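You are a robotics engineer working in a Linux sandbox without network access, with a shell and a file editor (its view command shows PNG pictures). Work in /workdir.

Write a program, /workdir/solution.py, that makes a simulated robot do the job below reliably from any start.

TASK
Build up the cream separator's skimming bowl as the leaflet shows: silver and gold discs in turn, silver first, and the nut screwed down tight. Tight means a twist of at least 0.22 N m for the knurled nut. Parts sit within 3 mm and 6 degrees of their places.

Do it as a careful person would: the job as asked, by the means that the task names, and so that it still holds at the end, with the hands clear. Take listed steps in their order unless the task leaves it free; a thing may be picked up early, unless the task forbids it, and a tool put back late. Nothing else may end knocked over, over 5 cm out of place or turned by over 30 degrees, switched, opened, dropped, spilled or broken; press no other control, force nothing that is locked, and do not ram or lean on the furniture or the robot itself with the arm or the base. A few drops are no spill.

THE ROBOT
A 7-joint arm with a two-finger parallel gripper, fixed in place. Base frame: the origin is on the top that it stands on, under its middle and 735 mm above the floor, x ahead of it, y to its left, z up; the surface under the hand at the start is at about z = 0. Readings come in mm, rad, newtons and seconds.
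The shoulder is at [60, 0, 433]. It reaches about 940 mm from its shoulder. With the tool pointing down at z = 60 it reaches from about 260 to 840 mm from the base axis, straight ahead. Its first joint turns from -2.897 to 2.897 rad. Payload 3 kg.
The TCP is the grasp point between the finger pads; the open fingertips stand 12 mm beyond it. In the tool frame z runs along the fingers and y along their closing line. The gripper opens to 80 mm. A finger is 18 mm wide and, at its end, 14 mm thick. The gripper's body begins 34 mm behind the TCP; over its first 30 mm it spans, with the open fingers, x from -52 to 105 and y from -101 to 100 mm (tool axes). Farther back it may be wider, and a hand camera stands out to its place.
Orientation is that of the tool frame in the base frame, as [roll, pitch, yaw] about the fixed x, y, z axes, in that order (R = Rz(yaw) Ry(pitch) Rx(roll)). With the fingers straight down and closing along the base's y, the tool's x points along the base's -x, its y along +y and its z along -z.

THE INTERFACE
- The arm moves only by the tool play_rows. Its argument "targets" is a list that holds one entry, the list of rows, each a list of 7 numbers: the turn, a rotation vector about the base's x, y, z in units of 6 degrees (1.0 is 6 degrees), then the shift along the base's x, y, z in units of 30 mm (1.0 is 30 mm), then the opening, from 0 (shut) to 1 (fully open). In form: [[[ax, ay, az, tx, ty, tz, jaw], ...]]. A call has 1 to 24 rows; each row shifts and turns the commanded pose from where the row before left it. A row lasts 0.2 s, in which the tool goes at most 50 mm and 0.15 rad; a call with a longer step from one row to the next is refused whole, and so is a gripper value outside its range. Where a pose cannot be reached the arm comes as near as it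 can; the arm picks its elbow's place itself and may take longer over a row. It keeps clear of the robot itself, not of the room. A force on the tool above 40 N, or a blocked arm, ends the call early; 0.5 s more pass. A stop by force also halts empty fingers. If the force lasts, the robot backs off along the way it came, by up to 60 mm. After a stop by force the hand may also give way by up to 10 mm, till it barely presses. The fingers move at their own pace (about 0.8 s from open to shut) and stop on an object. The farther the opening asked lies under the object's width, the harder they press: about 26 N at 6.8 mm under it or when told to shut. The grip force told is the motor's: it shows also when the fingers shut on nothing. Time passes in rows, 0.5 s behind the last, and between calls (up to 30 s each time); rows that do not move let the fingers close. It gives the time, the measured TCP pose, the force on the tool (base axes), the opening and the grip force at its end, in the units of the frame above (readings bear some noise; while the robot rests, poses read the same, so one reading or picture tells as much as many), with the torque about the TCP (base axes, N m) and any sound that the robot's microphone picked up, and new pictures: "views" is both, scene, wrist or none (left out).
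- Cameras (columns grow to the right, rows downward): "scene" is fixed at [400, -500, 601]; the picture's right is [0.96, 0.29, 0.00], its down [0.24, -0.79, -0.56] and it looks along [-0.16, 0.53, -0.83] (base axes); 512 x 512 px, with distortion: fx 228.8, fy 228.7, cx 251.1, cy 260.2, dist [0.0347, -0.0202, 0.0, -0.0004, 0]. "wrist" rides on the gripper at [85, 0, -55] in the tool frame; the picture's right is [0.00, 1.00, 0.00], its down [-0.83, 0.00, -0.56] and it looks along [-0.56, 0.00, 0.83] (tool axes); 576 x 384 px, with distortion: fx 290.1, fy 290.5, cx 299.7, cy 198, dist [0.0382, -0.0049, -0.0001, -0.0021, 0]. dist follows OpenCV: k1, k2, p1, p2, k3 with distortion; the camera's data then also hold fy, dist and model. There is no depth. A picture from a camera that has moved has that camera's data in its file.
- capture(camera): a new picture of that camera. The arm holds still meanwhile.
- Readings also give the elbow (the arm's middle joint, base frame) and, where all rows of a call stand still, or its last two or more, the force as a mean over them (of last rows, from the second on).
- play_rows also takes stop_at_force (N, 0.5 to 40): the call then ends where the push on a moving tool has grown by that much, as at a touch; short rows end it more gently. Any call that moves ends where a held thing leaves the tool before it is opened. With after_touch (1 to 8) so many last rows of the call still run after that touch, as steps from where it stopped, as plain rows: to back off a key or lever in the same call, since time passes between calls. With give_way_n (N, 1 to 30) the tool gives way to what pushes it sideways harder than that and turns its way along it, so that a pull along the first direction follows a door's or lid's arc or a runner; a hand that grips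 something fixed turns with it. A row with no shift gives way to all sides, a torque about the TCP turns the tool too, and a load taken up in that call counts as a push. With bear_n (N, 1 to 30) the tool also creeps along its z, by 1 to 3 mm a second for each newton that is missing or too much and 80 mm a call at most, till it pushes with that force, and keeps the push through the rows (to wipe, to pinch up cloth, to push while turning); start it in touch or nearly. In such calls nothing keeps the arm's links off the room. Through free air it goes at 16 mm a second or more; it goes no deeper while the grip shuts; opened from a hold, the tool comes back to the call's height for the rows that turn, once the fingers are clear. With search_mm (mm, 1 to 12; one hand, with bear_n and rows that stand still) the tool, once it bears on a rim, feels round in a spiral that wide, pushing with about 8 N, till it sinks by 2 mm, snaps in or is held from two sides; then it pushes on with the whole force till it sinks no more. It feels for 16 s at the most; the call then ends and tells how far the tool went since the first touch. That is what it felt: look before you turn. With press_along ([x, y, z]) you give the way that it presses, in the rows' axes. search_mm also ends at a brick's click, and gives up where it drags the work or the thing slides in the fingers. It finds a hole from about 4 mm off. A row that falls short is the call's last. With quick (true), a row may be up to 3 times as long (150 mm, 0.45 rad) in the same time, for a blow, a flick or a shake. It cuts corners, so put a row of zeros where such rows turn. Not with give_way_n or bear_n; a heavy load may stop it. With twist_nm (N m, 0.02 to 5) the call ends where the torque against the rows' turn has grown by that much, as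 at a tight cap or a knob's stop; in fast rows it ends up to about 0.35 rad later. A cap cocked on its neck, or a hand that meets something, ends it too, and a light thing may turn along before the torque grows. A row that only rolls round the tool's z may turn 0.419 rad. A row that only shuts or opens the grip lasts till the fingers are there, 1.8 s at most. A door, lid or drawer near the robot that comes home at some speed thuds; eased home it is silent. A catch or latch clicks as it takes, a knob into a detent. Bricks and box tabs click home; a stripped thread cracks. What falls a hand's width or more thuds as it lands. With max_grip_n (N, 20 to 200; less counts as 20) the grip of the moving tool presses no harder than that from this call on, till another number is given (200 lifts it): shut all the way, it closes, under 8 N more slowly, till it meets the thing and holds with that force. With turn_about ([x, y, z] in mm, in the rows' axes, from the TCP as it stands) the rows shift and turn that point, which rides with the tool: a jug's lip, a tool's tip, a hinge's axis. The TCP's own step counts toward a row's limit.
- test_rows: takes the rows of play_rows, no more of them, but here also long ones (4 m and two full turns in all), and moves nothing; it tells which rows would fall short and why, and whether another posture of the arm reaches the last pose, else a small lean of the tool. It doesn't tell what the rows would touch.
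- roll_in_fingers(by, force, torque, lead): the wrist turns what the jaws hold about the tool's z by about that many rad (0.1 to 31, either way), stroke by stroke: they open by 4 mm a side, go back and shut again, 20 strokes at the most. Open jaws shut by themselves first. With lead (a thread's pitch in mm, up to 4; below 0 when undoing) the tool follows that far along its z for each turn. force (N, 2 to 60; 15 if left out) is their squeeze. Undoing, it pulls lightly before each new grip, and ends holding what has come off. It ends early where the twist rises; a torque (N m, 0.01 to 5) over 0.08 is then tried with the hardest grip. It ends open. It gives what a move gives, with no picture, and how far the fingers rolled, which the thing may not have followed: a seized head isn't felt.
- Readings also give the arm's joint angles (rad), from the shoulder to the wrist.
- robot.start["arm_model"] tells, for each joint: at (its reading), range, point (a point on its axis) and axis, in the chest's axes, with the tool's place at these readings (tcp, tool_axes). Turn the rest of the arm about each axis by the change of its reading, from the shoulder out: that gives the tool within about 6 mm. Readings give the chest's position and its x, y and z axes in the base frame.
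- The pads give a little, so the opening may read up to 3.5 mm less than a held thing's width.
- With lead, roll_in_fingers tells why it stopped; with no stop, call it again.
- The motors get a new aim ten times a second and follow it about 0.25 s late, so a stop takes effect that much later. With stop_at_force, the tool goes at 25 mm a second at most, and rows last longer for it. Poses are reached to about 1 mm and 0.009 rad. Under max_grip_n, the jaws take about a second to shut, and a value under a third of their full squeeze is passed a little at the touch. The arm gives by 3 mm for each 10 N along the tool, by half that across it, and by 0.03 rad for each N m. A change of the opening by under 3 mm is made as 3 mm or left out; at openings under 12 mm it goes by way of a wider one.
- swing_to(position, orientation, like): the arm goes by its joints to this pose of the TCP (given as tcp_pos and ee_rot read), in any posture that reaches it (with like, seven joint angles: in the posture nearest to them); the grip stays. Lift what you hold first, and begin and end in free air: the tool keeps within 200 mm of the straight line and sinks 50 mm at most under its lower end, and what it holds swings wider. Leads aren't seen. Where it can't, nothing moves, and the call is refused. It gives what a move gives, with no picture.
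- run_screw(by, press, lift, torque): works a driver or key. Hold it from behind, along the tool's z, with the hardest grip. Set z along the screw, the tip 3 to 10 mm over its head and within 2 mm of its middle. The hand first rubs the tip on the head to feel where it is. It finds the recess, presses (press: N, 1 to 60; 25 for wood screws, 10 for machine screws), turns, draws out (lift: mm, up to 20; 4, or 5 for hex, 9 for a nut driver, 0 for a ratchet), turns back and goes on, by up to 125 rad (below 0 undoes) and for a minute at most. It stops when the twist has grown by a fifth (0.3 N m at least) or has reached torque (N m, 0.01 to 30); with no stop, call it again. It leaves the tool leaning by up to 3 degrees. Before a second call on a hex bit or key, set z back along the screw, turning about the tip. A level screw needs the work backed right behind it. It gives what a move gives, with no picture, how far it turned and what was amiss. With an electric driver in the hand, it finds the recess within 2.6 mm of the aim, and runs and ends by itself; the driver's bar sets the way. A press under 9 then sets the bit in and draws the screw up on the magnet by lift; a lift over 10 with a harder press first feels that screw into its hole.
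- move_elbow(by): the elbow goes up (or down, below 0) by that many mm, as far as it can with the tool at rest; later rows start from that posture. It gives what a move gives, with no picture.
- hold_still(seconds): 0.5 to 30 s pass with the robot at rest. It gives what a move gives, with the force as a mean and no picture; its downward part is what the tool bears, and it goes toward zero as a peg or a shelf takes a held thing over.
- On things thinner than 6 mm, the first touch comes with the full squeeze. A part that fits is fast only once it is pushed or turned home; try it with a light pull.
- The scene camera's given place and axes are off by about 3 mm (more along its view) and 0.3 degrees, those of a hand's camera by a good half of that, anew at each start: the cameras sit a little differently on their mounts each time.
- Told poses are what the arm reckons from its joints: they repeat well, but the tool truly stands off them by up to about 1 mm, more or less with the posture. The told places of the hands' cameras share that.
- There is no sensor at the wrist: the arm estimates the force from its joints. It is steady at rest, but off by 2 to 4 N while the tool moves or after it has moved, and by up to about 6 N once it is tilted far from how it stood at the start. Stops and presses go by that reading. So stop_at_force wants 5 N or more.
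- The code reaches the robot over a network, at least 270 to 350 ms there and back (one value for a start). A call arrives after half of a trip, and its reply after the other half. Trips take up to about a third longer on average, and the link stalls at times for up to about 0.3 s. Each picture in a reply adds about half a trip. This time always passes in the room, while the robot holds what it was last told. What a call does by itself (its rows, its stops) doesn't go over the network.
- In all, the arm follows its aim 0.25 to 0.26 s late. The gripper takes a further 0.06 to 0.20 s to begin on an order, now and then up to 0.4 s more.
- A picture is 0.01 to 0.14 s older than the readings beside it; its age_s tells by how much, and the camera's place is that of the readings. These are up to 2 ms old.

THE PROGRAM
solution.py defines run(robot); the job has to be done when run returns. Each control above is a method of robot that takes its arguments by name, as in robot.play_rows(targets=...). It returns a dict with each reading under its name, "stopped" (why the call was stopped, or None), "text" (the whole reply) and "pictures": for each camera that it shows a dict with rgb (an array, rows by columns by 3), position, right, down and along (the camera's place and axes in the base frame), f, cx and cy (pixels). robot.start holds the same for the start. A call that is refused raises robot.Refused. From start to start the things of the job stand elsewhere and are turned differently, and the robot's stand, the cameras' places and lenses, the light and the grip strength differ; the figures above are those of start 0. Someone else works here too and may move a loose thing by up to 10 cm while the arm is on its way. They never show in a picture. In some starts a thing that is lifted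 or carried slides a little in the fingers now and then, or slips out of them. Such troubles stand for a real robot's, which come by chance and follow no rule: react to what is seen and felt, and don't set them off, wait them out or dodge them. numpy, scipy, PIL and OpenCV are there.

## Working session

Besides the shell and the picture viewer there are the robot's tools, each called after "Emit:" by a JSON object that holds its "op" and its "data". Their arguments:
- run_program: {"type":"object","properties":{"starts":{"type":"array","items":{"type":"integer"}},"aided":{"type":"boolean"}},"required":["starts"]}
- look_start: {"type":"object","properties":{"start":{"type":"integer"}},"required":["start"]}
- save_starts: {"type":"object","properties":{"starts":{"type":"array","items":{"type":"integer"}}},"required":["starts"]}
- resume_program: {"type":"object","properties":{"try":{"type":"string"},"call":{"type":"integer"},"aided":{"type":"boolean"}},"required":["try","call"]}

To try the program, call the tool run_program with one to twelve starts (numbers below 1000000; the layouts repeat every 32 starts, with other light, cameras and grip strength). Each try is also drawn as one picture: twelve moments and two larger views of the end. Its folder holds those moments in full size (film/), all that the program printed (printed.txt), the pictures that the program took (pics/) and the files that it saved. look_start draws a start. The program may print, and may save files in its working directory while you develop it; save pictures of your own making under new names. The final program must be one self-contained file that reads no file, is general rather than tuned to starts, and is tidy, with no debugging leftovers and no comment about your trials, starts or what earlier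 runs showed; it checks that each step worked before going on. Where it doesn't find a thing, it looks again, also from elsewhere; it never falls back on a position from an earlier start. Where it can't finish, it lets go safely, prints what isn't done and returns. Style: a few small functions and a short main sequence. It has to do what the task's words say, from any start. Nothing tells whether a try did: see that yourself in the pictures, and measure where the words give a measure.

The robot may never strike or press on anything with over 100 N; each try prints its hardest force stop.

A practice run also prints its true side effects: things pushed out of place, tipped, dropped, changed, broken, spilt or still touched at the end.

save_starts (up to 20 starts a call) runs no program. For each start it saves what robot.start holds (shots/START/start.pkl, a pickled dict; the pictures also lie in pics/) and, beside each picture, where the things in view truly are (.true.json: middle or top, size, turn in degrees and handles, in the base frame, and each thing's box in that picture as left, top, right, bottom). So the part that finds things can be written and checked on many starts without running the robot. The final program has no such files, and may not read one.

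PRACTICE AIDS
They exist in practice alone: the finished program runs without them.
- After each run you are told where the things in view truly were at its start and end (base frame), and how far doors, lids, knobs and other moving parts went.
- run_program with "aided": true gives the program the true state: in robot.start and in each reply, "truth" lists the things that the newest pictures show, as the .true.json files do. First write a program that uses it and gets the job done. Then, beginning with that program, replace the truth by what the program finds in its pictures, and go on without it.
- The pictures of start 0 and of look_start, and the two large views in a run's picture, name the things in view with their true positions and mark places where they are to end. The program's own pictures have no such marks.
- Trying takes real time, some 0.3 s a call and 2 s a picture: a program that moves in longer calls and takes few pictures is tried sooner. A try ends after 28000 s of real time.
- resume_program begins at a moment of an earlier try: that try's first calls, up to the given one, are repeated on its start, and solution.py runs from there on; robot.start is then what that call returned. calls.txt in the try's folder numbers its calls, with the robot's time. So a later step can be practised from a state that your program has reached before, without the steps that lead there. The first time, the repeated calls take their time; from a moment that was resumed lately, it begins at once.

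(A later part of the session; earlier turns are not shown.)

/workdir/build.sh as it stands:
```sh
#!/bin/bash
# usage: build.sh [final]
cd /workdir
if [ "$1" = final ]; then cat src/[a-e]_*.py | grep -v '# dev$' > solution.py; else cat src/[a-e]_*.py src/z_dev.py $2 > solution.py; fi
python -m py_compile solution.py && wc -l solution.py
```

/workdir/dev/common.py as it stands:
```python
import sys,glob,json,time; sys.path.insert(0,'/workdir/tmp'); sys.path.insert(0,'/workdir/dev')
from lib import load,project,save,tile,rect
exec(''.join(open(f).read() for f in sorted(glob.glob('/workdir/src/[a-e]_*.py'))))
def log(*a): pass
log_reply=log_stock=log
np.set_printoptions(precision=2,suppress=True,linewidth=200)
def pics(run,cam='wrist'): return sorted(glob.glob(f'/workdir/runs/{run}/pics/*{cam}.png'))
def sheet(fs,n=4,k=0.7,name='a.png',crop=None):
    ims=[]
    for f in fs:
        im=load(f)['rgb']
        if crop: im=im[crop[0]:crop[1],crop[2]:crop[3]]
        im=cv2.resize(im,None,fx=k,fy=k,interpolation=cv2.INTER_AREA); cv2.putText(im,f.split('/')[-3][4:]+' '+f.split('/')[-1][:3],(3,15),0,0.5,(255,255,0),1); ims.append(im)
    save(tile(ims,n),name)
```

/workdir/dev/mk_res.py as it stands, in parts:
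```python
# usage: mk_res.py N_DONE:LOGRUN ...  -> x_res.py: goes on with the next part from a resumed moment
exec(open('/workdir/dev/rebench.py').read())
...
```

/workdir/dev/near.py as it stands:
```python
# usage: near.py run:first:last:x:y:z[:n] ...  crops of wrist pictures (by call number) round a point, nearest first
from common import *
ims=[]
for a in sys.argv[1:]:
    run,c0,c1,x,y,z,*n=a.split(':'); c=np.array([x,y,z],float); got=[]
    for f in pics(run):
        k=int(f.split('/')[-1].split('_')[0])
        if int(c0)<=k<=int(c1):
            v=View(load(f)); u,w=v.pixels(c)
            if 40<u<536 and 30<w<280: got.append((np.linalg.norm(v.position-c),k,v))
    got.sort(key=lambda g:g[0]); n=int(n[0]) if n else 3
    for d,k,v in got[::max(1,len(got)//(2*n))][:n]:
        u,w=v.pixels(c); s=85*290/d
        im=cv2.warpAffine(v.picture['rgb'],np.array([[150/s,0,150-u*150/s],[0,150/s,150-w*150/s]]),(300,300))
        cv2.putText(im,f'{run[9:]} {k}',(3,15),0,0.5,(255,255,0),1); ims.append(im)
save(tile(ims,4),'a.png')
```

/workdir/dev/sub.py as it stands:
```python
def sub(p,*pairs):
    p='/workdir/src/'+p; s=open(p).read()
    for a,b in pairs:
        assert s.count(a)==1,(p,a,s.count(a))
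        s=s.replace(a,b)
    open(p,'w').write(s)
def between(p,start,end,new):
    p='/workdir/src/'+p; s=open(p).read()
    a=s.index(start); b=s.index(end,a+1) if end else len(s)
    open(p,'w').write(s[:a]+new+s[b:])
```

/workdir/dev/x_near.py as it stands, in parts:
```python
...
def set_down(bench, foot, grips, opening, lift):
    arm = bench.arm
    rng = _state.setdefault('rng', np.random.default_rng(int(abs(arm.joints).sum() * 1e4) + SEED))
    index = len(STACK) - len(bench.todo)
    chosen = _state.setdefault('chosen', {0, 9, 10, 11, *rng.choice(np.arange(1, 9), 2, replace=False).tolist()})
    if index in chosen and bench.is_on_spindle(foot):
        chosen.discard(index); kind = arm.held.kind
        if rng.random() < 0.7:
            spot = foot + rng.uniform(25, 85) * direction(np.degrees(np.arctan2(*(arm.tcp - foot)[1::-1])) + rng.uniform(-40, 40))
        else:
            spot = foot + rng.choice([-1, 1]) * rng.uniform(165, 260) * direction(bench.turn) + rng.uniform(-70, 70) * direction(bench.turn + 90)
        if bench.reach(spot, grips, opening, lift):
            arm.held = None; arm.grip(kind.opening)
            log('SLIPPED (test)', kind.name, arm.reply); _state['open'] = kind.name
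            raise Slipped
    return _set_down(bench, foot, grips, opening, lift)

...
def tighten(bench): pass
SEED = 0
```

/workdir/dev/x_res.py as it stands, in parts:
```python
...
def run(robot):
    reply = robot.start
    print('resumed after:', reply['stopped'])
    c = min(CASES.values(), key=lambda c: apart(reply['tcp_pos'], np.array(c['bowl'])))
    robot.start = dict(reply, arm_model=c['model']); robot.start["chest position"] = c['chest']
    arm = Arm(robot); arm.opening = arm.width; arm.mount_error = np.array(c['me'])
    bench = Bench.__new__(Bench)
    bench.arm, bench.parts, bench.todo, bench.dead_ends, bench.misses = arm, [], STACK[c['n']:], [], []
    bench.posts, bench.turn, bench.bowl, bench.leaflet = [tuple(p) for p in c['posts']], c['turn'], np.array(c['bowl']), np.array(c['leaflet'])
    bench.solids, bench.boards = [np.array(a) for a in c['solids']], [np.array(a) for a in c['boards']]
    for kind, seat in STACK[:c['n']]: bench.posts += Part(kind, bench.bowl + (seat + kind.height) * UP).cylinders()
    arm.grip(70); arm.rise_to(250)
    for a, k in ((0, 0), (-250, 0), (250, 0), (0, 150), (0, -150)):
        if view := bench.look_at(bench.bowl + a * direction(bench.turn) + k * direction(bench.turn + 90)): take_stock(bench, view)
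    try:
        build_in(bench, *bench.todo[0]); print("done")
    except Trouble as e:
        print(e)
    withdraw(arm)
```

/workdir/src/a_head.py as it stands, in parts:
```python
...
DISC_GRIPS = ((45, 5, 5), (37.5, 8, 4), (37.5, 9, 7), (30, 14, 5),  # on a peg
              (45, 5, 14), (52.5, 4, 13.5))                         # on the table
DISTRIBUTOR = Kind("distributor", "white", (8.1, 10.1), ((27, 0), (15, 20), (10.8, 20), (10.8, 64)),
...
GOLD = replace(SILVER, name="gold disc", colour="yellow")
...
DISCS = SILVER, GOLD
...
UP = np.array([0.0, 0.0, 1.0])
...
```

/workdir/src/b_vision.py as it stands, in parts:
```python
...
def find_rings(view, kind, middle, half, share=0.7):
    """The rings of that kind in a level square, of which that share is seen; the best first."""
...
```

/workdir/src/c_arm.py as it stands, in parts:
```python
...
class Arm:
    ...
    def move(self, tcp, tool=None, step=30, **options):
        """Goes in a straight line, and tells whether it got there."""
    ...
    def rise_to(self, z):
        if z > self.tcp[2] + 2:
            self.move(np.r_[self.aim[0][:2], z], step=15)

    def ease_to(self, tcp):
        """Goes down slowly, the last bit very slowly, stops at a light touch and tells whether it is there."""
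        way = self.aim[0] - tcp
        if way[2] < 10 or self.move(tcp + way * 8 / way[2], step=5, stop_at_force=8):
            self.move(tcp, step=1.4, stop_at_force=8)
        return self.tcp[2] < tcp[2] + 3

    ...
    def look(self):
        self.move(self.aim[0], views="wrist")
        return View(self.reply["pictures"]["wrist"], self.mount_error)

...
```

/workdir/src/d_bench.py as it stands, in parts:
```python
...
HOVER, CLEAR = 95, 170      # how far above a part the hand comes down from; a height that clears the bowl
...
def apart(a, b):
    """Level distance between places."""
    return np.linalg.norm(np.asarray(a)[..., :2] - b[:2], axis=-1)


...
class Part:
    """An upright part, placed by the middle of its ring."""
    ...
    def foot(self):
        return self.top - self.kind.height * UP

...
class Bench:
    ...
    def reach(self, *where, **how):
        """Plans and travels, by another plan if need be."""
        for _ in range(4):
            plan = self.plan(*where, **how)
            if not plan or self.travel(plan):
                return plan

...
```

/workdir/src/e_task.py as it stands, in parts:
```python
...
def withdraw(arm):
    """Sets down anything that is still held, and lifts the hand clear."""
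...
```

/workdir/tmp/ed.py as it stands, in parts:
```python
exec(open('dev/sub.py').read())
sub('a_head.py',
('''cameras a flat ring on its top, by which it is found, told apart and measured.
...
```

```bash
cd /workdir; python dev/dn.py 043 all | cut -c1-230
```

```text
== 043_start208 Stopped: a gold disc is not to be found, or cannot be stood up
  265 gold (237,88,40) r295 t44 (310,134,22) r248 t0  => ok 47 s
  336 silv (147,729,10) r374 t180 F180/0.82 >55 => ok 126 s
== 043_start209 The bowl is built up and its nut is tight.
  292 silv (225,608,10) r165 t0  => ok 47 s
  363 gold (305,236,22) r245 t180 F180/0.70 >55 => ok 125 s
  590 gold (551,173,10) r379 t0  => ok 46 s
  756 nut (372,403,13) r88 t38 F0/0.60 A36/1.07 >0 => ok 125 s
== 043_start210 Stopped: the gold disc could not be brought to its seat
  127 silv (128,366,10) r156 t180 F180/0.79 >55 P! => ok 124 s
  317 silv (119,482,10) r222 t0 (332,545,39) r222 t40 F180/0.08 A36/0.51 >0 => ok 131 s
  472 gold (259,231,10) r100 t180 F180/0.75 >180 F180/0.83 >62 => ok 178 s
== 043_start211 Stopped: the distributor could not be brought to its seat
  85 dist (521,919,32) r510 t0 F105/0.00 A0/0.33 F105/0.01 A12/0.49 F105/0.00 A0/0.43 F105/0.00 A0/0.41 F105/0.00 A0/0.43 F105/0.00 A12/0.29  => FAIL 652 s
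== 043_start212 The bowl is built up and its nut is tight.
  143 silv (27,486,10) r259 t0  => ok 54 s
  220 gold F180/0.71 >55 => ok 126 s
  858 gold (296,184,22) r246 t0 (416,463,10) r140 t0  => ok 66 s
  1219 nut F180/0.84 >90 F90/0.75 >0 => ok 193 s
== 043_start213 The bowl is built up and its nut is tight.
  88 dist (327,225,44) r255 t0  => ok 38 s
  194 gold (202,286,10) r231 t0  => ok 64 s
  409 gold (202,286,10) r231 t0 (317,379,10) r101 t180 F180/0.78 >62 => ok 129 s
  604 gold (321,742,22) r262 t0 >0 F0/0.59 A12/0.44 >0 => ok 183 s
  826 top (278,231,28) r254 t0  => ok 38 s
== 043_start214 The bowl is built up and its nut is tight.
  236 silv F180/0.83 >55 => ok 130 s
  580 gold (377,150,10) r316 t0 F0/0.67 >0 => ok 174 s
== 043_start215 Stopped: a gold disc is not to be found, or cannot be stood up
  128 silv (335,497,10) r129 t180 F180/0.81 >180 F180/0.83 >55 => ok 173 s
  325 gold (138,169,10) r255 t180 F180/0.22 A24/0.07 F180/0.23 A48/0.04 F180/0.23 A24/0.06 F180/0.21 A48/0.06 F180/0.21 A48/0.05 F180/0.22 A48/0 => FAIL 601 s
== 043_start216 Stopped: a silver disc is not to be found, or cannot be stood up
  285 silv (617,283,40) r212 t41 F180/0.10 A24/0.27 F180/0.04 A12/0.29 F180/0.11 A24/0.27 F180/0.08 A24/0.24 F0/0.00 A24/0.15 F180/0.08 A24/0.2 => FAIL 597 s
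== 043_start217 Stopped: a distributor is not to be found, or cannot be stood up
  85 dist (339,702,30) r223 t105 F105/0.53 A48/0.19 >0 T! F105/0.51 A12/0.22 >0 T! F105/0.53 A48/0.25 >0 T! F105/0.52 A36/0.20 >0 T! F105/0.52  => FAIL 2568 s
```

```bash
cd /workdir; grep -n "CANDIDATE\|FALLEN\|ASKEW" runs/043_start216/log.txt | head -12 | cut -c1-250;  grep -n "CANDIDATE\|FALLEN\|ASKEW" runs/043_start208/log.txt | tail -22 | head -12 | cut -c1-250; tail -60 runs/043_start210/log.txt | grep -v "^[0-9]* \. " | cut -c1-160 | tail -22; cd dev; python near.py 043_start216:130:270:617:283:40:4 043_start208:290:404:237:88:40:4 043_start215:150:290:138:169:10:2 043_start210:400:450:407:285:10:2
```

```text
260:292 CANDIDATE silver disc [603.83 286.51 12.0] 0.20 (([618.93 281.66 30.0] 0.43))
270:311 FALLEN silver disc [607.93 285.66 32.0] 180 0 0.10 (silver disc (617.00 283.00 40.00) 41 (8.00 72.00))
271:311 ASKEW silver disc [612.24 281.66 29.55] 24 0 0.27 (silver disc (617.00 283.00 40.00) 41 (8.00 72.00))
275:330 CANDIDATE silver disc [344.11 322.14 20.0] 0.08 ()
279:336 CANDIDATE silver disc [436.17 126.87 32.0] 0.09 (([548.73 148.95 30.0] 0.34))
289:354 FALLEN silver disc [648.73 -69.05 20.0] 180 0 0.04 None
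290:354 ASKEW silver disc [498.48 135.98 14.77] 12 300 0.29 (silver disc (501.00 106.00 45.00) 0 (35.00 55.00))
294:372 CANDIDATE silver disc [604.37 281.71 12.0] 0.24 (([617.27 280.14 30.0] 0.55))
304:392 FALLEN silver disc [607.27 286.14 32.0] 180 0 0.11 (silver disc (617.00 283.00 40.00) 41 (8.00 72.00))
305:392 ASKEW silver disc [612.04 281.39 26.7] 24 0 0.27 (silver disc (617.00 283.00 40.00) 41 (8.00 72.00))
309:410 CANDIDATE silver disc [386.34 618.0 20.0] 0.12 ()
313:416 CANDIDATE silver disc [272.22 354.6 20.0] 0.08 ()
670:894 CANDIDATE gold disc [218.86 73.39 20.0] 0.35 (([224.66 87.61 30.0] 0.38))
682:912 FALLEN gold disc [231.86 81.39 32.0] 180 0 0.18 (gold disc (237.00 88.00 40.00) 44 (4.00 76.00))
683:912 ASKEW gold disc [234.72 85.87 31.36] 24 60 0.18 (gold disc (237.00 88.00 40.00) 44 (4.00 76.00))
687:935 CANDIDATE gold disc [740.69 480.77 20.0] 0.00 ()
691:948 CANDIDATE gold disc [-55.15 666.73 20.0] 0.00 ()
698:961 CANDIDATE gold disc [35.16 -85.71 20.0] 0.00 ()
704:970 CANDIDATE gold disc [234.65 83.1 12.0] 0.34 ()
717:990 FALLEN gold disc [231.65 80.1 32.0] 180 0 0.20 (gold disc (237.00 88.00 40.00) 44 (4.00 76.00))
718:990 ASKEW gold disc [235.03 86.26 29.64] 24 60 0.22 (gold disc (237.00 88.00 40.00) 44 (4.00 76.00))
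722:1012 CANDIDATE gold disc [567.45 540.2 0.0] 0.00 ()
726:1018 CANDIDATE gold disc [230.35 80.3 12.0] 0.34 (([237.73 92.18 30.0] 0.34))
739:1038 FALLEN gold disc [232.35 80.3 32.0] 180 0 0.18 (gold disc (237.00 88.00 40.00) 44 (4.00 76.00))
974 plan [279.58 328.82 68.45] (37.50 9 7) h 97.50 gap 37.15 spare 0.37 n 42
974 plan [279.58 328.82 70.45] (30 14 5) h 105.00 gap 39.75 spare 0.39 n 42
974 plan [279.58 328.82 65.45] (45 5 14) h 97.50 gap 37.55 spare 0.34 n 42
974 plan [279.58 328.82 65.45] (52.50 4 13.50) h 97.50 gap 38.23 spare 0.32 n 42
974 plan [406.93 276.99 0.0] (45 5 14) h 75.00 gap 5.33 spare 0.52 n 2
978 again gold disc [406.93 276.99 20.0] [406.8 276.59 20.0] 1.00 0.23 True (gold disc (407.00 277.00 10.00) 0 (0.00 21.00))
989 grasp 55.20 ([0.1 1.74 0.0] 0.99 0.40) (gold disc (407.00 280.00 10.00) 0 (0.00 21.00))
990 SLIPPED gold disc at [405.7, 272.0, 45.0] F[3.1, -0.7, -2.1] w3.4 stopped in row 3: the held thing left the tool 
996 new gold disc [407.24 281.08 20.0]
996 LANDED (((279.00 330.00 56.00) 0 (46.00 67.00)) ((279.00 329.00 49.00) 0 (38.00 59.00)) ((279.00 329.00 64.00) 0 (54.00 75.00)) ((408.00 282.00 10.00) 0 (0.
996 plan [279.58 328.82 70.45] (45 5 5) h 97.50 gap 37.55 spare 0.35 n 42
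996 plan [279.58 328.82 71.45] (37.50 8 4) h 97.50 gap 37.02 spare 0.38 n 42
996 plan [279.58 328.82 68.45] (37.50 9 7) h 97.50 gap 37.15 spare 0.37 n 42
996 plan [279.58 328.82 70.45] (30 14 5) h 105.00 gap 39.75 spare 0.39 n 42
996 plan [279.58 328.82 65.45] (45 5 14) h 97.50 gap 37.55 spare 0.34 n 42
996 plan [279.58 328.82 65.45] (52.50 4 13.50) h 97.50 gap 38.23 spare 0.32 n 42
996 plan [407.24 281.08 0.0] (45 5 14) h 75.00 gap 5.33 spare 0.51 n 2
1000 again gold disc [407.24 281.08 20.0] [407.53 280.92 20.0] 1.00 0.21 True (gold disc (408.00 282.00 10.00) 0 (0.00 21.00))
1011 grasp 56.20 ([-1.15 0.39 0.0] 1.00 0.40) (gold disc (407.00 283.00 10.00) 0 (0.00 21.00))
1012 SLIPPED gold disc at [405.9, 276.3, 45.0] F[1.9, -0.1, -0.9] w0.0 stopped in row 3: the held thing left the tool 
1018 new gold disc [406.57 284.9 20.0]
1018 LANDED (((279.00 330.00 56.00) 0 (46.00 67.00)) ((279.00 329.00 49.00) 0 (38.00 59.00)) ((279.00 329.00 64.00) 0 (54.00 75.00)) ((407.00 285.00 10.00) 0 (0
```

```bash
cd /workdir; grep -n -B7 -A2 "SLIPPED gold\|SLIPPED silver" runs/043_start210/log.txt | cut -c1-190 | tail -44; for f in runs/04[23]*/log.txt runs/03[12]*/log.txt; do grep -B3 -A2 "grasp 5[0-9].* disc (.* 10.00) 0" $f | awk -v f=$(basename $(dirname $f)) '/ grasp /{g=$3; p=prev; n=1; next} n==1{n=2; a=$0; next} n==2{print f, g, (index($0,"SLIPPED")||index(a,"left the tool")?"SLIP":"ok"), p; n=0} {prev=$4" "$5" "$6" "$7" "$8" "$9}'; done
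```

```text
--
801-939 . at [404.6, 264.3, 22.6] F[4.0, -0.8, 0.0] w72.2   [0.53 0.74 -0.01 2.37 2.33 0.76 0.04]
802-941 . at [405.0, 264.4, 15.4] F[4.0, 0.4, 0.7] w72.2   [0.53 0.76 -0.01 2.36 2.34 0.77 0.03]
803-942 . at [405.0, 264.4, 15.4] F[4.1, -0.1, 1.2] w72.2   [0.53 0.76 -0.01 2.36 2.34 0.77 0.03]
804-944 . at [404.7, 264.2, 16.3] F[4.4, 1.2, 3.7] w55.7   [0.53 0.76 -0.01 2.36 2.34 0.77 0.03]
805-945 . at [404.7, 264.2, 16.3] F[4.4, 1.1, 3.7] w55.7   [0.53 0.76 -0.01 2.36 2.34 0.77 0.03]
806-945 grasp 55.70 ([-0.28 1.47 0.0] 1.00 0.39) (gold disc (406.00 272.00 10.00) 0 (0.00 21.00))
807-946 . at [404.3, 263.7, 41.9] F[5.3, 0.6, -3.2] w1.8 stopped in row 3: the held thing left the tool  [0.52 0.67 0.0 2.41 2.31 0.74 0.06]
808:946 SLIPPED gold disc at [404.3, 263.7, 41.9] F[5.3, 0.6, -3.2] w1.8 stopped in row 3: the held thing left the tool 
809-948 . at [404.3, 263.7, 41.7] F[5.5, 0.5, -3.2] w72.5   [0.52 0.67 0.0 2.41 2.31 0.74 0.06]
810-951 . at [404.4, 263.4, 169.5] F[3.5, 2.2, 0.6] w72.5   [0.5 0.25 0.06 2.6 2.13 0.58 0.34]
--
824-961 . at [405.6, 267.8, 22.9] F[3.9, -0.6, -0.5] w72.5   [0.54 0.74 -0.01 2.37 2.34 0.76 0.04]
825-963 . at [405.2, 267.7, 15.4] F[5.1, 0.6, 0.4] w72.5   [0.54 0.76 -0.01 2.35 2.34 0.77 0.04]
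826-964 . at [405.2, 267.7, 15.4] F[5.2, 0.7, 0.7] w72.5   [0.54 0.76 -0.01 2.35 2.34 0.77 0.04]
827-966 . at [405.1, 267.5, 15.5] F[4.5, 0.2, 3.0] w56.3   [0.54 0.76 -0.01 2.35 2.34 0.77 0.04]
828-967 . at [405.1, 267.5, 15.5] F[4.6, 0.4, 3.0] w56.3   [0.54 0.76 -0.01 2.35 2.34 0.77 0.04]
829-967 grasp 56.30 ([-0.9 0.05 0.0] 1.00 0.39) (gold disc (406.00 274.00 10.00) 0 (0.00 21.00))
830-968 . at [405.4, 268.4, 45.5] F[3.8, -0.2, -0.5] w0.0 stopped in row 3: the held thing left the tool  [0.53 0.66 0.0 2.41 2.32 0.74 0.07]
831:968 SLIPPED gold disc at [405.4, 268.4, 45.5] F[3.8, -0.2, -0.5] w0.0 stopped in row 3: the held thing left the tool 
832-970 . at [405.5, 268.5, 45.5] F[3.8, -0.2, -0.5] w72.8   [0.53 0.66 0.0 2.41 2.32 0.74 0.07]
833-973 . at [405.3, 268.0, 169.6] F[4.5, -1.4, -0.2] w72.8   [0.51 0.26 0.06 2.59 2.13 0.58 0.35]
--
847-983 . at [405.4, 271.9, 22.3] F[3.5, -0.6, -0.5] w72.8   [0.54 0.74 -0.0 2.36 2.34 0.76 0.04]
848-985 . at [405.2, 272.3, 15.4] F[5.0, -0.7, 0.6] w72.8   [0.54 0.76 -0.0 2.35 2.35 0.76 0.04]
849-986 . at [405.2, 272.3, 15.4] F[5.2, -0.4, 0.8] w72.8   [0.54 0.76 -0.0 2.35 2.35 0.76 0.04]
850-988 . at [405.5, 271.7, 16.7] F[4.1, -1.4, 2.6] w55.2   [0.54 0.76 -0.0 2.35 2.34 0.77 0.04]
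851-989 . at [405.5, 271.7, 16.7] F[4.1, -1.4, 2.5] w55.2   [0.54 0.76 -0.0 2.35 2.34 0.77 0.04]
852-989 grasp 55.20 ([0.1 1.74 0.0] 0.99 0.40) (gold disc (407.00 280.00 10.00) 0 (0.00 21.00))
853-990 . at [405.7, 272.0, 45.0] F[3.1, -0.7, -2.1] w3.4 stopped in row 3: the held thing left the tool  [0.54 0.67 0.01 2.4 2.33 0.73 0.07]
854:990 SLIPPED gold disc at [405.7, 272.0, 45.0] F[3.1, -0.7, -2.1] w3.4 stopped in row 3: the held thing left the tool 
855-992 . at [405.6, 271.9, 45.0] F[3.5, -1.3, -0.2] w72.2   [0.54 0.67 0.0 2.4 2.33 0.73 0.07]
856-995 . at [405.8, 271.5, 170.4] F[5.5, 0.0, -1.1] w72.2   [0.52 0.26 0.07 2.58 2.14 0.57 0.35]
--
870-1005 . at [405.5, 276.4, 22.7] F[5.8, -1.0, 0.1] w72.2   [0.56 0.74 -0.0 2.35 2.35 0.76 0.05]
871-1007 . at [405.6, 276.7, 15.4] F[3.8, -0.3, 0.3] w72.2   [0.56 0.76 -0.0 2.34 2.36 0.76 0.04]
872-1008 . at [405.5, 276.7, 15.4] F[4.4, 0.2, 0.3] w72.0   [0.56 0.76 -0.0 2.34 2.36 0.76 0.04]
873-1010 . at [405.4, 276.4, 15.9] F[4.4, 0.4, 1.8] w56.2   [0.55 0.76 -0.0 2.34 2.35 0.76 0.04]
874-1011 . at [405.4, 276.4, 15.9] F[4.4, 0.4, 1.9] w56.2   [0.55 0.76 -0.0 2.34 2.35 0.76 0.04]
875-1011 grasp 56.20 ([-1.15 0.39 0.0] 1.00 0.40) (gold disc (407.00 283.00 10.00) 0 (0.00 21.00))
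876-1012 . at [405.9, 276.3, 45.0] F[1.9, -0.1, -0.9] w0.0 stopped in row 3: the held thing left the tool  [0.55 0.67 0.0 2.39 2.33 0.73 0.08]
877:1012 SLIPPED gold disc at [405.9, 276.3, 45.0] F[1.9, -0.1, -0.9] w0.0 stopped in row 3: the held thing left the tool 
878-1014 . at [406.2, 276.6, 45.0] F[2.2, -0.3, -1.2] w71.8   [0.55 0.67 0.0 2.39 2.33 0.73 0.08]
879-1017 . at [405.8, 275.5, 170.0] F[1.3, 0.7, -1.9] w71.8   [0.53 0.26 0.06 2.58 2.14 0.57 0.35]
042_start200 56.70 ok [145.0, 502.0, 15.1] F[-2.1, -1.8, 2.0]
042_start202 56.30 ok [185.3, 370.4, 16.3] F[-0.2, 1.4, 6.1]
042_start202 56.60 ok [379.9, 316.6, 15.1] F[-0.7, -0.7, 1.9]
042_start203 56.30 ok [74.1, 437.0, 15.2] F[-0.1, 0.0, 1.2]
042_start203 56.60 ok [462.9, 406.6, 14.8] F[0.8, 1.1, 0.0]
042_start206 54.30 ok [29.1, 412.8, 16.8] F[-0.6, -0.3, 5.0]
042_start206 56.20 ok [26.1, 411.3, 15.2] F[-1.8, 0.8, 0.5]
042_start206 56.60 SLIP [46.2, 426.6, 15.3] F[-0.2, -0.6, 3.0]
042_start206 56.60 SLIP [49.8, 425.9, 15.3] F[0.1, 2.1, 2.4]
042_start206 56.60 SLIP [53.5, 426.1, 15.2] F[0.7, 1.0, 5.2]
042_start206 56.60 ok [58.1, 425.9, 15.0] F[-0.3, 0.5, 1.1]
042_start207 58.00 ok [647.3, 181.8, 15.3] F[1.8, 1.4, 2.3]
042_start207 56.90 ok [468.0, 73.0, 15.2] F[0.3, 0.9, 0.9]
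043_start209 56.40 ok [199.2, 602.9, 15.2] F[-0.6, 0.0, 2.5]
043_start209 56.40 ok [148.9, 366.3, 15.1] F[-1.0, -0.8, 1.1]
043_start209 57.30 ok [554.3, 169.4, 14.9] F[-1.0, 0.7, 2.2]
043_start210 57.00 ok [124.1, 480.6, 15.6] F[1.5, -1.5, 0.0]
043_start210 55.00 SLIP [400.7, 404.8, 16.1] F[0.0, 0.7, 3.6]
043_start210 57.00 ok [402.4, 397.9, 15.6] F[1.2, 2.0, 1.9]
043_start210 55.70 SLIP [402.3, 238.9, 16.3] F[3.7, -0.2, 2.5]
043_start210 55.50 SLIP [402.8, 242.9, 16.5] F[4.3, -0.6, 3.3]
043_start210 55.20 SLIP [402.9, 247.0, 16.7] F[3.1, -0.5, 5.2]
043_start210 55.00 SLIP [403.5, 251.0, 16.8] F[2.3, -0.4, 3.7]
043_start210 55.00 SLIP [404.5, 255.5, 16.8] F[3.0, -0.3, 6.7]
043_start210 55.80 SLIP [404.6, 260.1, 16.2] F[3.5, -0.6, 2.3]
043_start210 55.70 SLIP [404.7, 264.2, 16.3] F[4.4, 1.1, 3.7]
043_start210 56.30 SLIP [405.1, 267.5, 15.5] F[4.6, 0.4, 3.0]
043_start210 55.20 SLIP [405.5, 271.7, 16.7] F[4.1, -1.4, 2.5]
043_start210 56.20 SLIP [405.4, 276.4, 15.9] F[4.4, 0.4, 1.9]
043_start212 53.80 ok [96.3, 391.9, 16.5] F[0.5, -1.9, 9.6]
043_start212 56.60 ok [85.9, 389.1, 15.1] F[-3.1, -0.2, 3.2]
043_start212 56.30 ok [419.5, 412.6, 15.1] F[1.5, 0.8, 0.3]
043_start212 56.60 ok [21.0, 484.4, 15.2] F[1.0, 0.0, -0.4]
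043_start212 56.30 ok [89.1, 505.3, 15.2] F[-0.1, -1.0, -0.5]
043_start213 57.00 ok [198.2, 289.8, 15.3] F[1.4, 0.0, 0.3]
043_start213 56.80 ok [149.4, 512.3, 15.0] F[-1.7, -3.5, 0.3]
043_start213 56.50 ok [168.8, 519.6, 14.8] F[-1.4, -2.0, -1.0]
043_start214 56.40 ok [-0.6, 514.9, 15.4] F[1.4, -3.3, 4.4]
043_start214 56.70 ok [40.9, 505.4, 15.5] F[-1.5, 0.9, 5.8]
031_start5 56.20 SLIP [392.0, 178.6, 15.1] F[0.2, 1.5, -1.0]
031_start5 56.50 ok [392.9, 173.4, 15.2] F[1.1, 1.6, -1.3]
```

View /workdir/tmp/a.png

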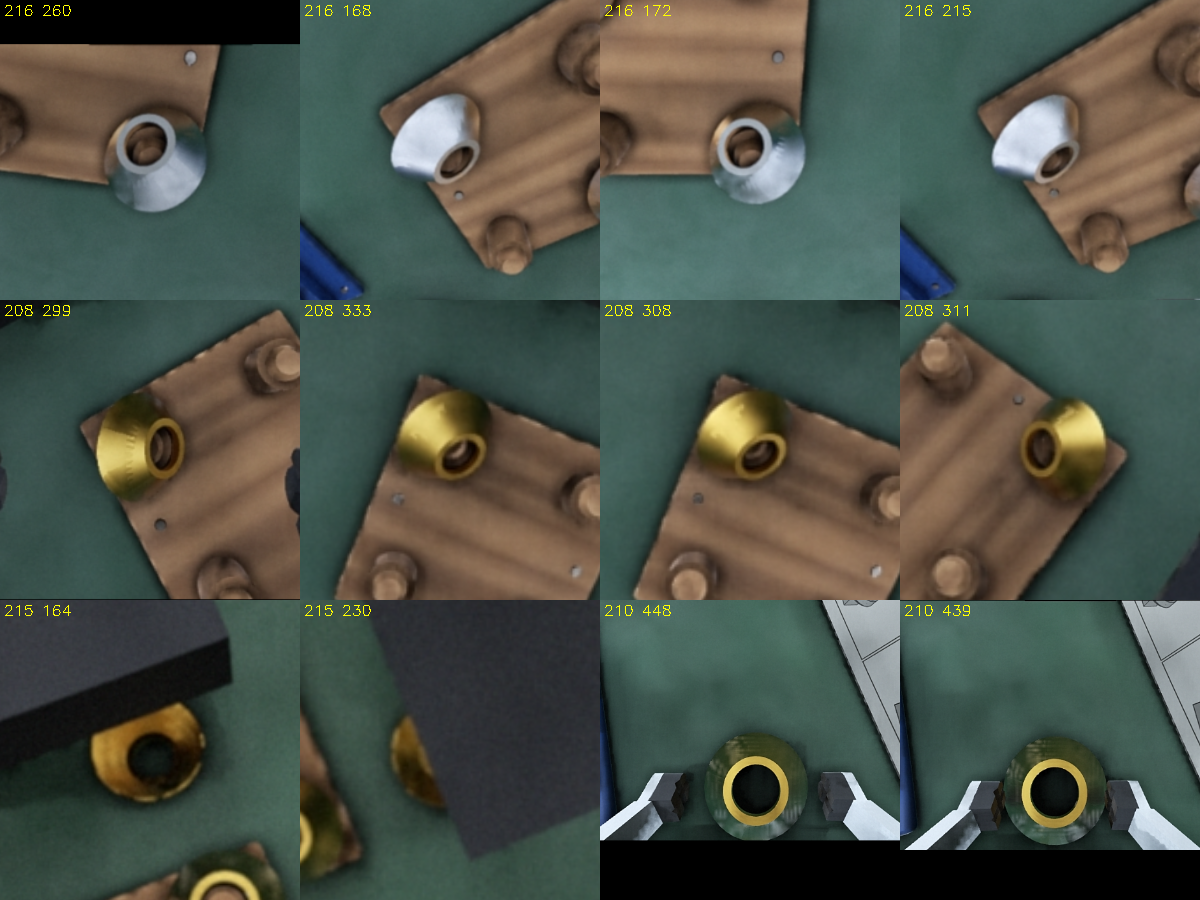

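```bash
cd /workdir; tail -30 runs/043_start210/calls.txt | cut -c1-120 | head -12; cd dev; python mk_res.py 8:043_start210; python - <<'EOF'
s=open('x_res.py').read()
a=s.index("    try:\n        build_in")
s=s[:a]+'''    import itertools
    part = next(p for p in bench.parts if p.kind is GOLD); home = part.foot; res = {}
    def trial(grip, press, wish):
        nonlocal part
        arm.grip(GOLD.opening)
        plan = bench.reach(part.foot, [grip], GOLD.opening, HOVER, wish=wish)
        if not plan: return 'n'
        ring = find_rings(arm.look(), GOLD, part.top, 40)[0]; old = part; part = Part(GOLD, ring.centre); bench.parts = [part if p is old else p for p in bench.parts]
        goal = plan.tcp + part.top - old.top
        arm.ease_to(goal)
        if press: arm.move(goal - press * UP, step=1, stop_at_force=8)
        z0, f0 = arm.tcp[2], arm.reply['contact_force'][2]
        arm.grip(0); w, z1 = arm.width, arm.tcp[2]
        arm.move(arm.aim[0] + 30 * UP, step=15); ok = arm.width > 50
        if ok:
            arm.move(arm.aim[0] + home - part.foot); arm.ease_to(np.r_[arm.aim[0][:2], z1 + 1])
        arm.grip(GOLD.opening); arm.rise_to(110)
        ring = find_rings(arm.look(), GOLD, home + 20 * UP, 60)[0]; old = part; part = Part(GOLD, ring.centre); bench.parts = [part if p is old else p for p in bench.parts]
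        return f"{'+' if ok else 'X'}{w:.1f}/{z0:.1f}/{f0:.0f}/{z1:.1f}"
    for grip, press in (((45, 5, 14), 0), ((45, 5, 14), 2.5), ((45, 2, 14), 0), ((45, 2, 14), 2.5), ((45, 0, 14), 2.5), ((52.5, 4, 13.5), 0), ((52.5, 4, 13.5), 2.5), ((52.5, 2, 13.5), 2.5)):
        print(grip, press, [trial(grip, press, w) for w in (75, 75, 75, 300, 300)])
    withdraw(arm)
'''
open('x_tab.py','w').write(s)
EOF
cd ..; ./build.sh dev dev/x_tab.py; grep -c . runs/043_start210/calls.txt; grep -n " 7[0-9][0-9]\.\| 8[0-9][0-9]\." runs/043_start210/calls.txt | cut -c1-100 | sed -n 1,60p | tail -32
```

```text
417 963.9 s play_rows
418 966.0 s play_rows
419 967.0 s play_rows
420 968.5 s play_rows
421 970.3 s play_rows
422 973.0 s play_rows
423 974.0 s play_rows
424 976.7 s swing_to
425 977.7 s play_rows
426 983.0 s play_rows
427 985.0 s play_rows
428 986.1 s play_rows
1191 solution.py
446
315:315 757.4 s play_rows
316:316 760.1 s swing_to
317:317 761.2 s play_rows
318:318 766.7 s play_rows
319:319 768.7 s play_rows
320:320 769.8 s play_rows
321:321 771.7 s play_rows
322:322 772.7 s play_rows
323:323 775.1 s play_rows
324:324 776.8 s swing_to
325:325 778.0 s swing_to
326:326 779.0 s play_rows
327:327 780.3 s play_rows
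328:328 784.1 s play_rows
329:329 786.1 s play_rows
330:330 787.2 s play_rows
331:331 788.6 s play_rows
332:332 790.9 s play_rows
333:333 793.3 s swing_to
334:334 794.4 s play_rows
335:335 796.5 s play_rows
336:336 800.5 s swing_to
337:337 801.5 s play_rows
338:338 806.7 s play_rows
339:339 808.8 s play_rows
340:340 809.8 s play_rows
341:341 811.9 s play_rows
342:342 813.0 s play_rows
343:343 814.3 s play_rows
344:344 815.9 s play_rows
345:345 818.5 s play_rows
346:346 819.6 s play_rows
```

Emit:
{"op": "resume_program", "data": {"try": "043_start210", "call": 346, "aided": true}}

```text
start 210: the program ran to its end; ended at 1410 s after 329 calls; force stops 2, the hardest at 43 N; side effects: none; picture: runs/044_start210/film.png
truly, at the start (base frame, mm): milk distributor middle [405.0, 228.0, 32.0], turned 5.0 degrees; silver disc middle [235.0, 625.0, 36.0], turned -90.0 degrees; silver disc middle [325.0, 625.0, 36.0], turned -90.0 degrees; silver disc middle [235.0, 535.0, 36.0], turned -90.0 degrees; silver disc middle [325.0, 535.0, 36.0], turned -90.0 degrees; gold disc middle [235.0, 125.0, 36.0], turned -90.0 degrees; gold disc middle [325.0, 125.0, 36.0], turned -90.0 degrees; gold disc middle [235.0, 35.0, 36.0], turned -90.0 degrees; gold disc middle [325.0, 35.0, 36.0], turned -90.0 degrees; top disc middle [77.0, 383.0, 16.0], turned 133.0 degrees; bowl hood middle [433.0, 556.0, 38.0], turned -176.0 degrees; knurled nut middle [334.0, 454.0, 9.0], turned -90.0 degrees; skimming bowl leaflet middle [580.0, 281.0, 133.0], turned -87.0 degrees; bowl bottom middle [280.0, 330.0, 66.0], turned -90.0 degrees
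truly, at the end (base frame, mm): milk distributor middle [279.0, 330.0, 64.0], turned 32.0 degrees; silver disc middle [279.0, 331.0, 45.0], turned -122.0 degrees; silver disc middle [280.0, 331.0, 61.0], turned -145.0 degrees; silver disc middle [214.0, 430.0, 10.0], turned -85.0 degrees; gold disc middle [280.0, 331.0, 49.0], turned -51.0 degrees; gold disc middle [279.0, 331.0, 65.0], turned -75.0 degrees; gold disc middle [252.0, 237.0, 15.0], turned -154.0 degrees; top disc middle [66.0, 385.0, 16.0], turned 131.0 degrees; bowl hood middle [433.0, 556.0, 38.0], turned -176.0 degrees; knurled nut middle [334.0, 454.0, 9.0], turned -90.0 degrees; bowl bottom middle [280.0, 330.0, 66.0], turned -90.0 degrees; skimming bowl leaflet middle [580.0, 281.0, 133.0], turned -87.0 degrees
resumed after: None
(45, 5, 14) 0 ['+57.0/15.3/3/15.3', '+57.3/15.3/0/15.3', '+57.1/15.2/4/15.2', '+57.3/15.4/3/15.4', '+57.3/15.2/1/15.2']
(45, 5, 14) 2.5 ['+57.3/15.4/-0/15.4', '+57.1/15.4/-0/15.4', '+57.0/15.3/3/15.3', '+57.0/15.3/-0/15.3', '+57.3/15.3/1/15.3']
(45, 2, 14) 0 ['+57.9/15.4/2/15.4', '+57.9/15.3/-0/15.3', '+57.9/15.4/2/15.4', '+57.9/15.2/3/15.2', '+57.9/15.3/1/15.3']
(45, 2, 14) 2.5 ['+57.9/15.2/-0/15.2', '+57.9/15.2/0/15.2', '+57.8/15.3/0/15.3', '+57.8/15.4/1/15.4', '+57.8/15.1/0/15.1']
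(45, 0, 14) 2.5 ['+57.8/15.4/-1/15.4', '+57.8/15.2/2/15.2', '+57.8/15.4/0/15.4', '+57.8/15.2/-0/15.2', '+57.8/15.1/1/15.1']
(52.5, 4, 13.5) 0 ['n', 'n', 'n', 'n', 'n']
(52.5, 4, 13.5) 2.5 ['n', 'n', 'n', 'n', 'n']
(52.5, 2, 13.5) 2.5 ['n', 'n', 'n', 'n', 'n']
```

```bash
cd /workdir; grep -n "passed its limit" runs/044_start210/log.txt runs/043_start209/log.txt runs/043_start214/log.txt | cut -c1-250; grep -n -i "force\|stop" runs/044_start210/calls.txt | head -5; python - <<'EOF'
exec(open('dev/sub.py').read())
sub('a_head.py',("""              (45, 5, 14), (52.5, 4, 13.5))                         # on the table""","""              (45, 1.5, 14), (52.5, 3.5, 13.5))                     # on the table"""))
s=open('dev/x_near.py').read()
# drops on the way from the part's place to the bowl, where natural slips happen
a=s.index("        if rng.random() < 0.7:"); b=s.index("        if bench.reach(spot")
s=s[:a]+"""        share = rng.uniform(0.1, 1.0) if kind not in DISCS else rng.uniform(0.3, 1.0)
        spot = np.r_[(arm.tcp + share * (foot - arm.tcp))[:2] + rng.normal(size=2) * 6, foot[2]]
        lift -= 49 * (1 - share) * (apart(spot, foot) > 60)
"""+s[b:]
s=s.replace("SEED = 0","SEED = 2")
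open('dev/x_way.py','w').write(s)
EOF
./build.sh dev dev/x_way.py
```

```text
runs/043_start209/log.txt:474:522 . at [229.3, 610.3, 26.0] F[-2.1, 0.3, 4.4] w21.0 stopped in row 1: the force on the tool passed its limit at 40 N (the readings are from after the stop)  [1.18 1.07 0.02 1.47 0.55 0.93 0.66]
runs/043_start209/log.txt:475:522 TAKEN at [229.3, 610.3, 26.0] F[-2.1, 0.3, 4.4] w21.0 stopped in row 1: the force on the tool passed its limit at 40 N (the readings are from after the stop)  [223.57 607.48 13.89]
runs/043_start214/log.txt:425:510 . at [29.2, 514.1, 17.1] F[1.1, -3.7, -1.0] w0.0 stopped in row 1: the force on the tool passed its limit at 40 N (the readings are from after the stop)  [1.38 0.9 0.07 1.97 1.14 0.82 0.4]
1177 solution.py
```

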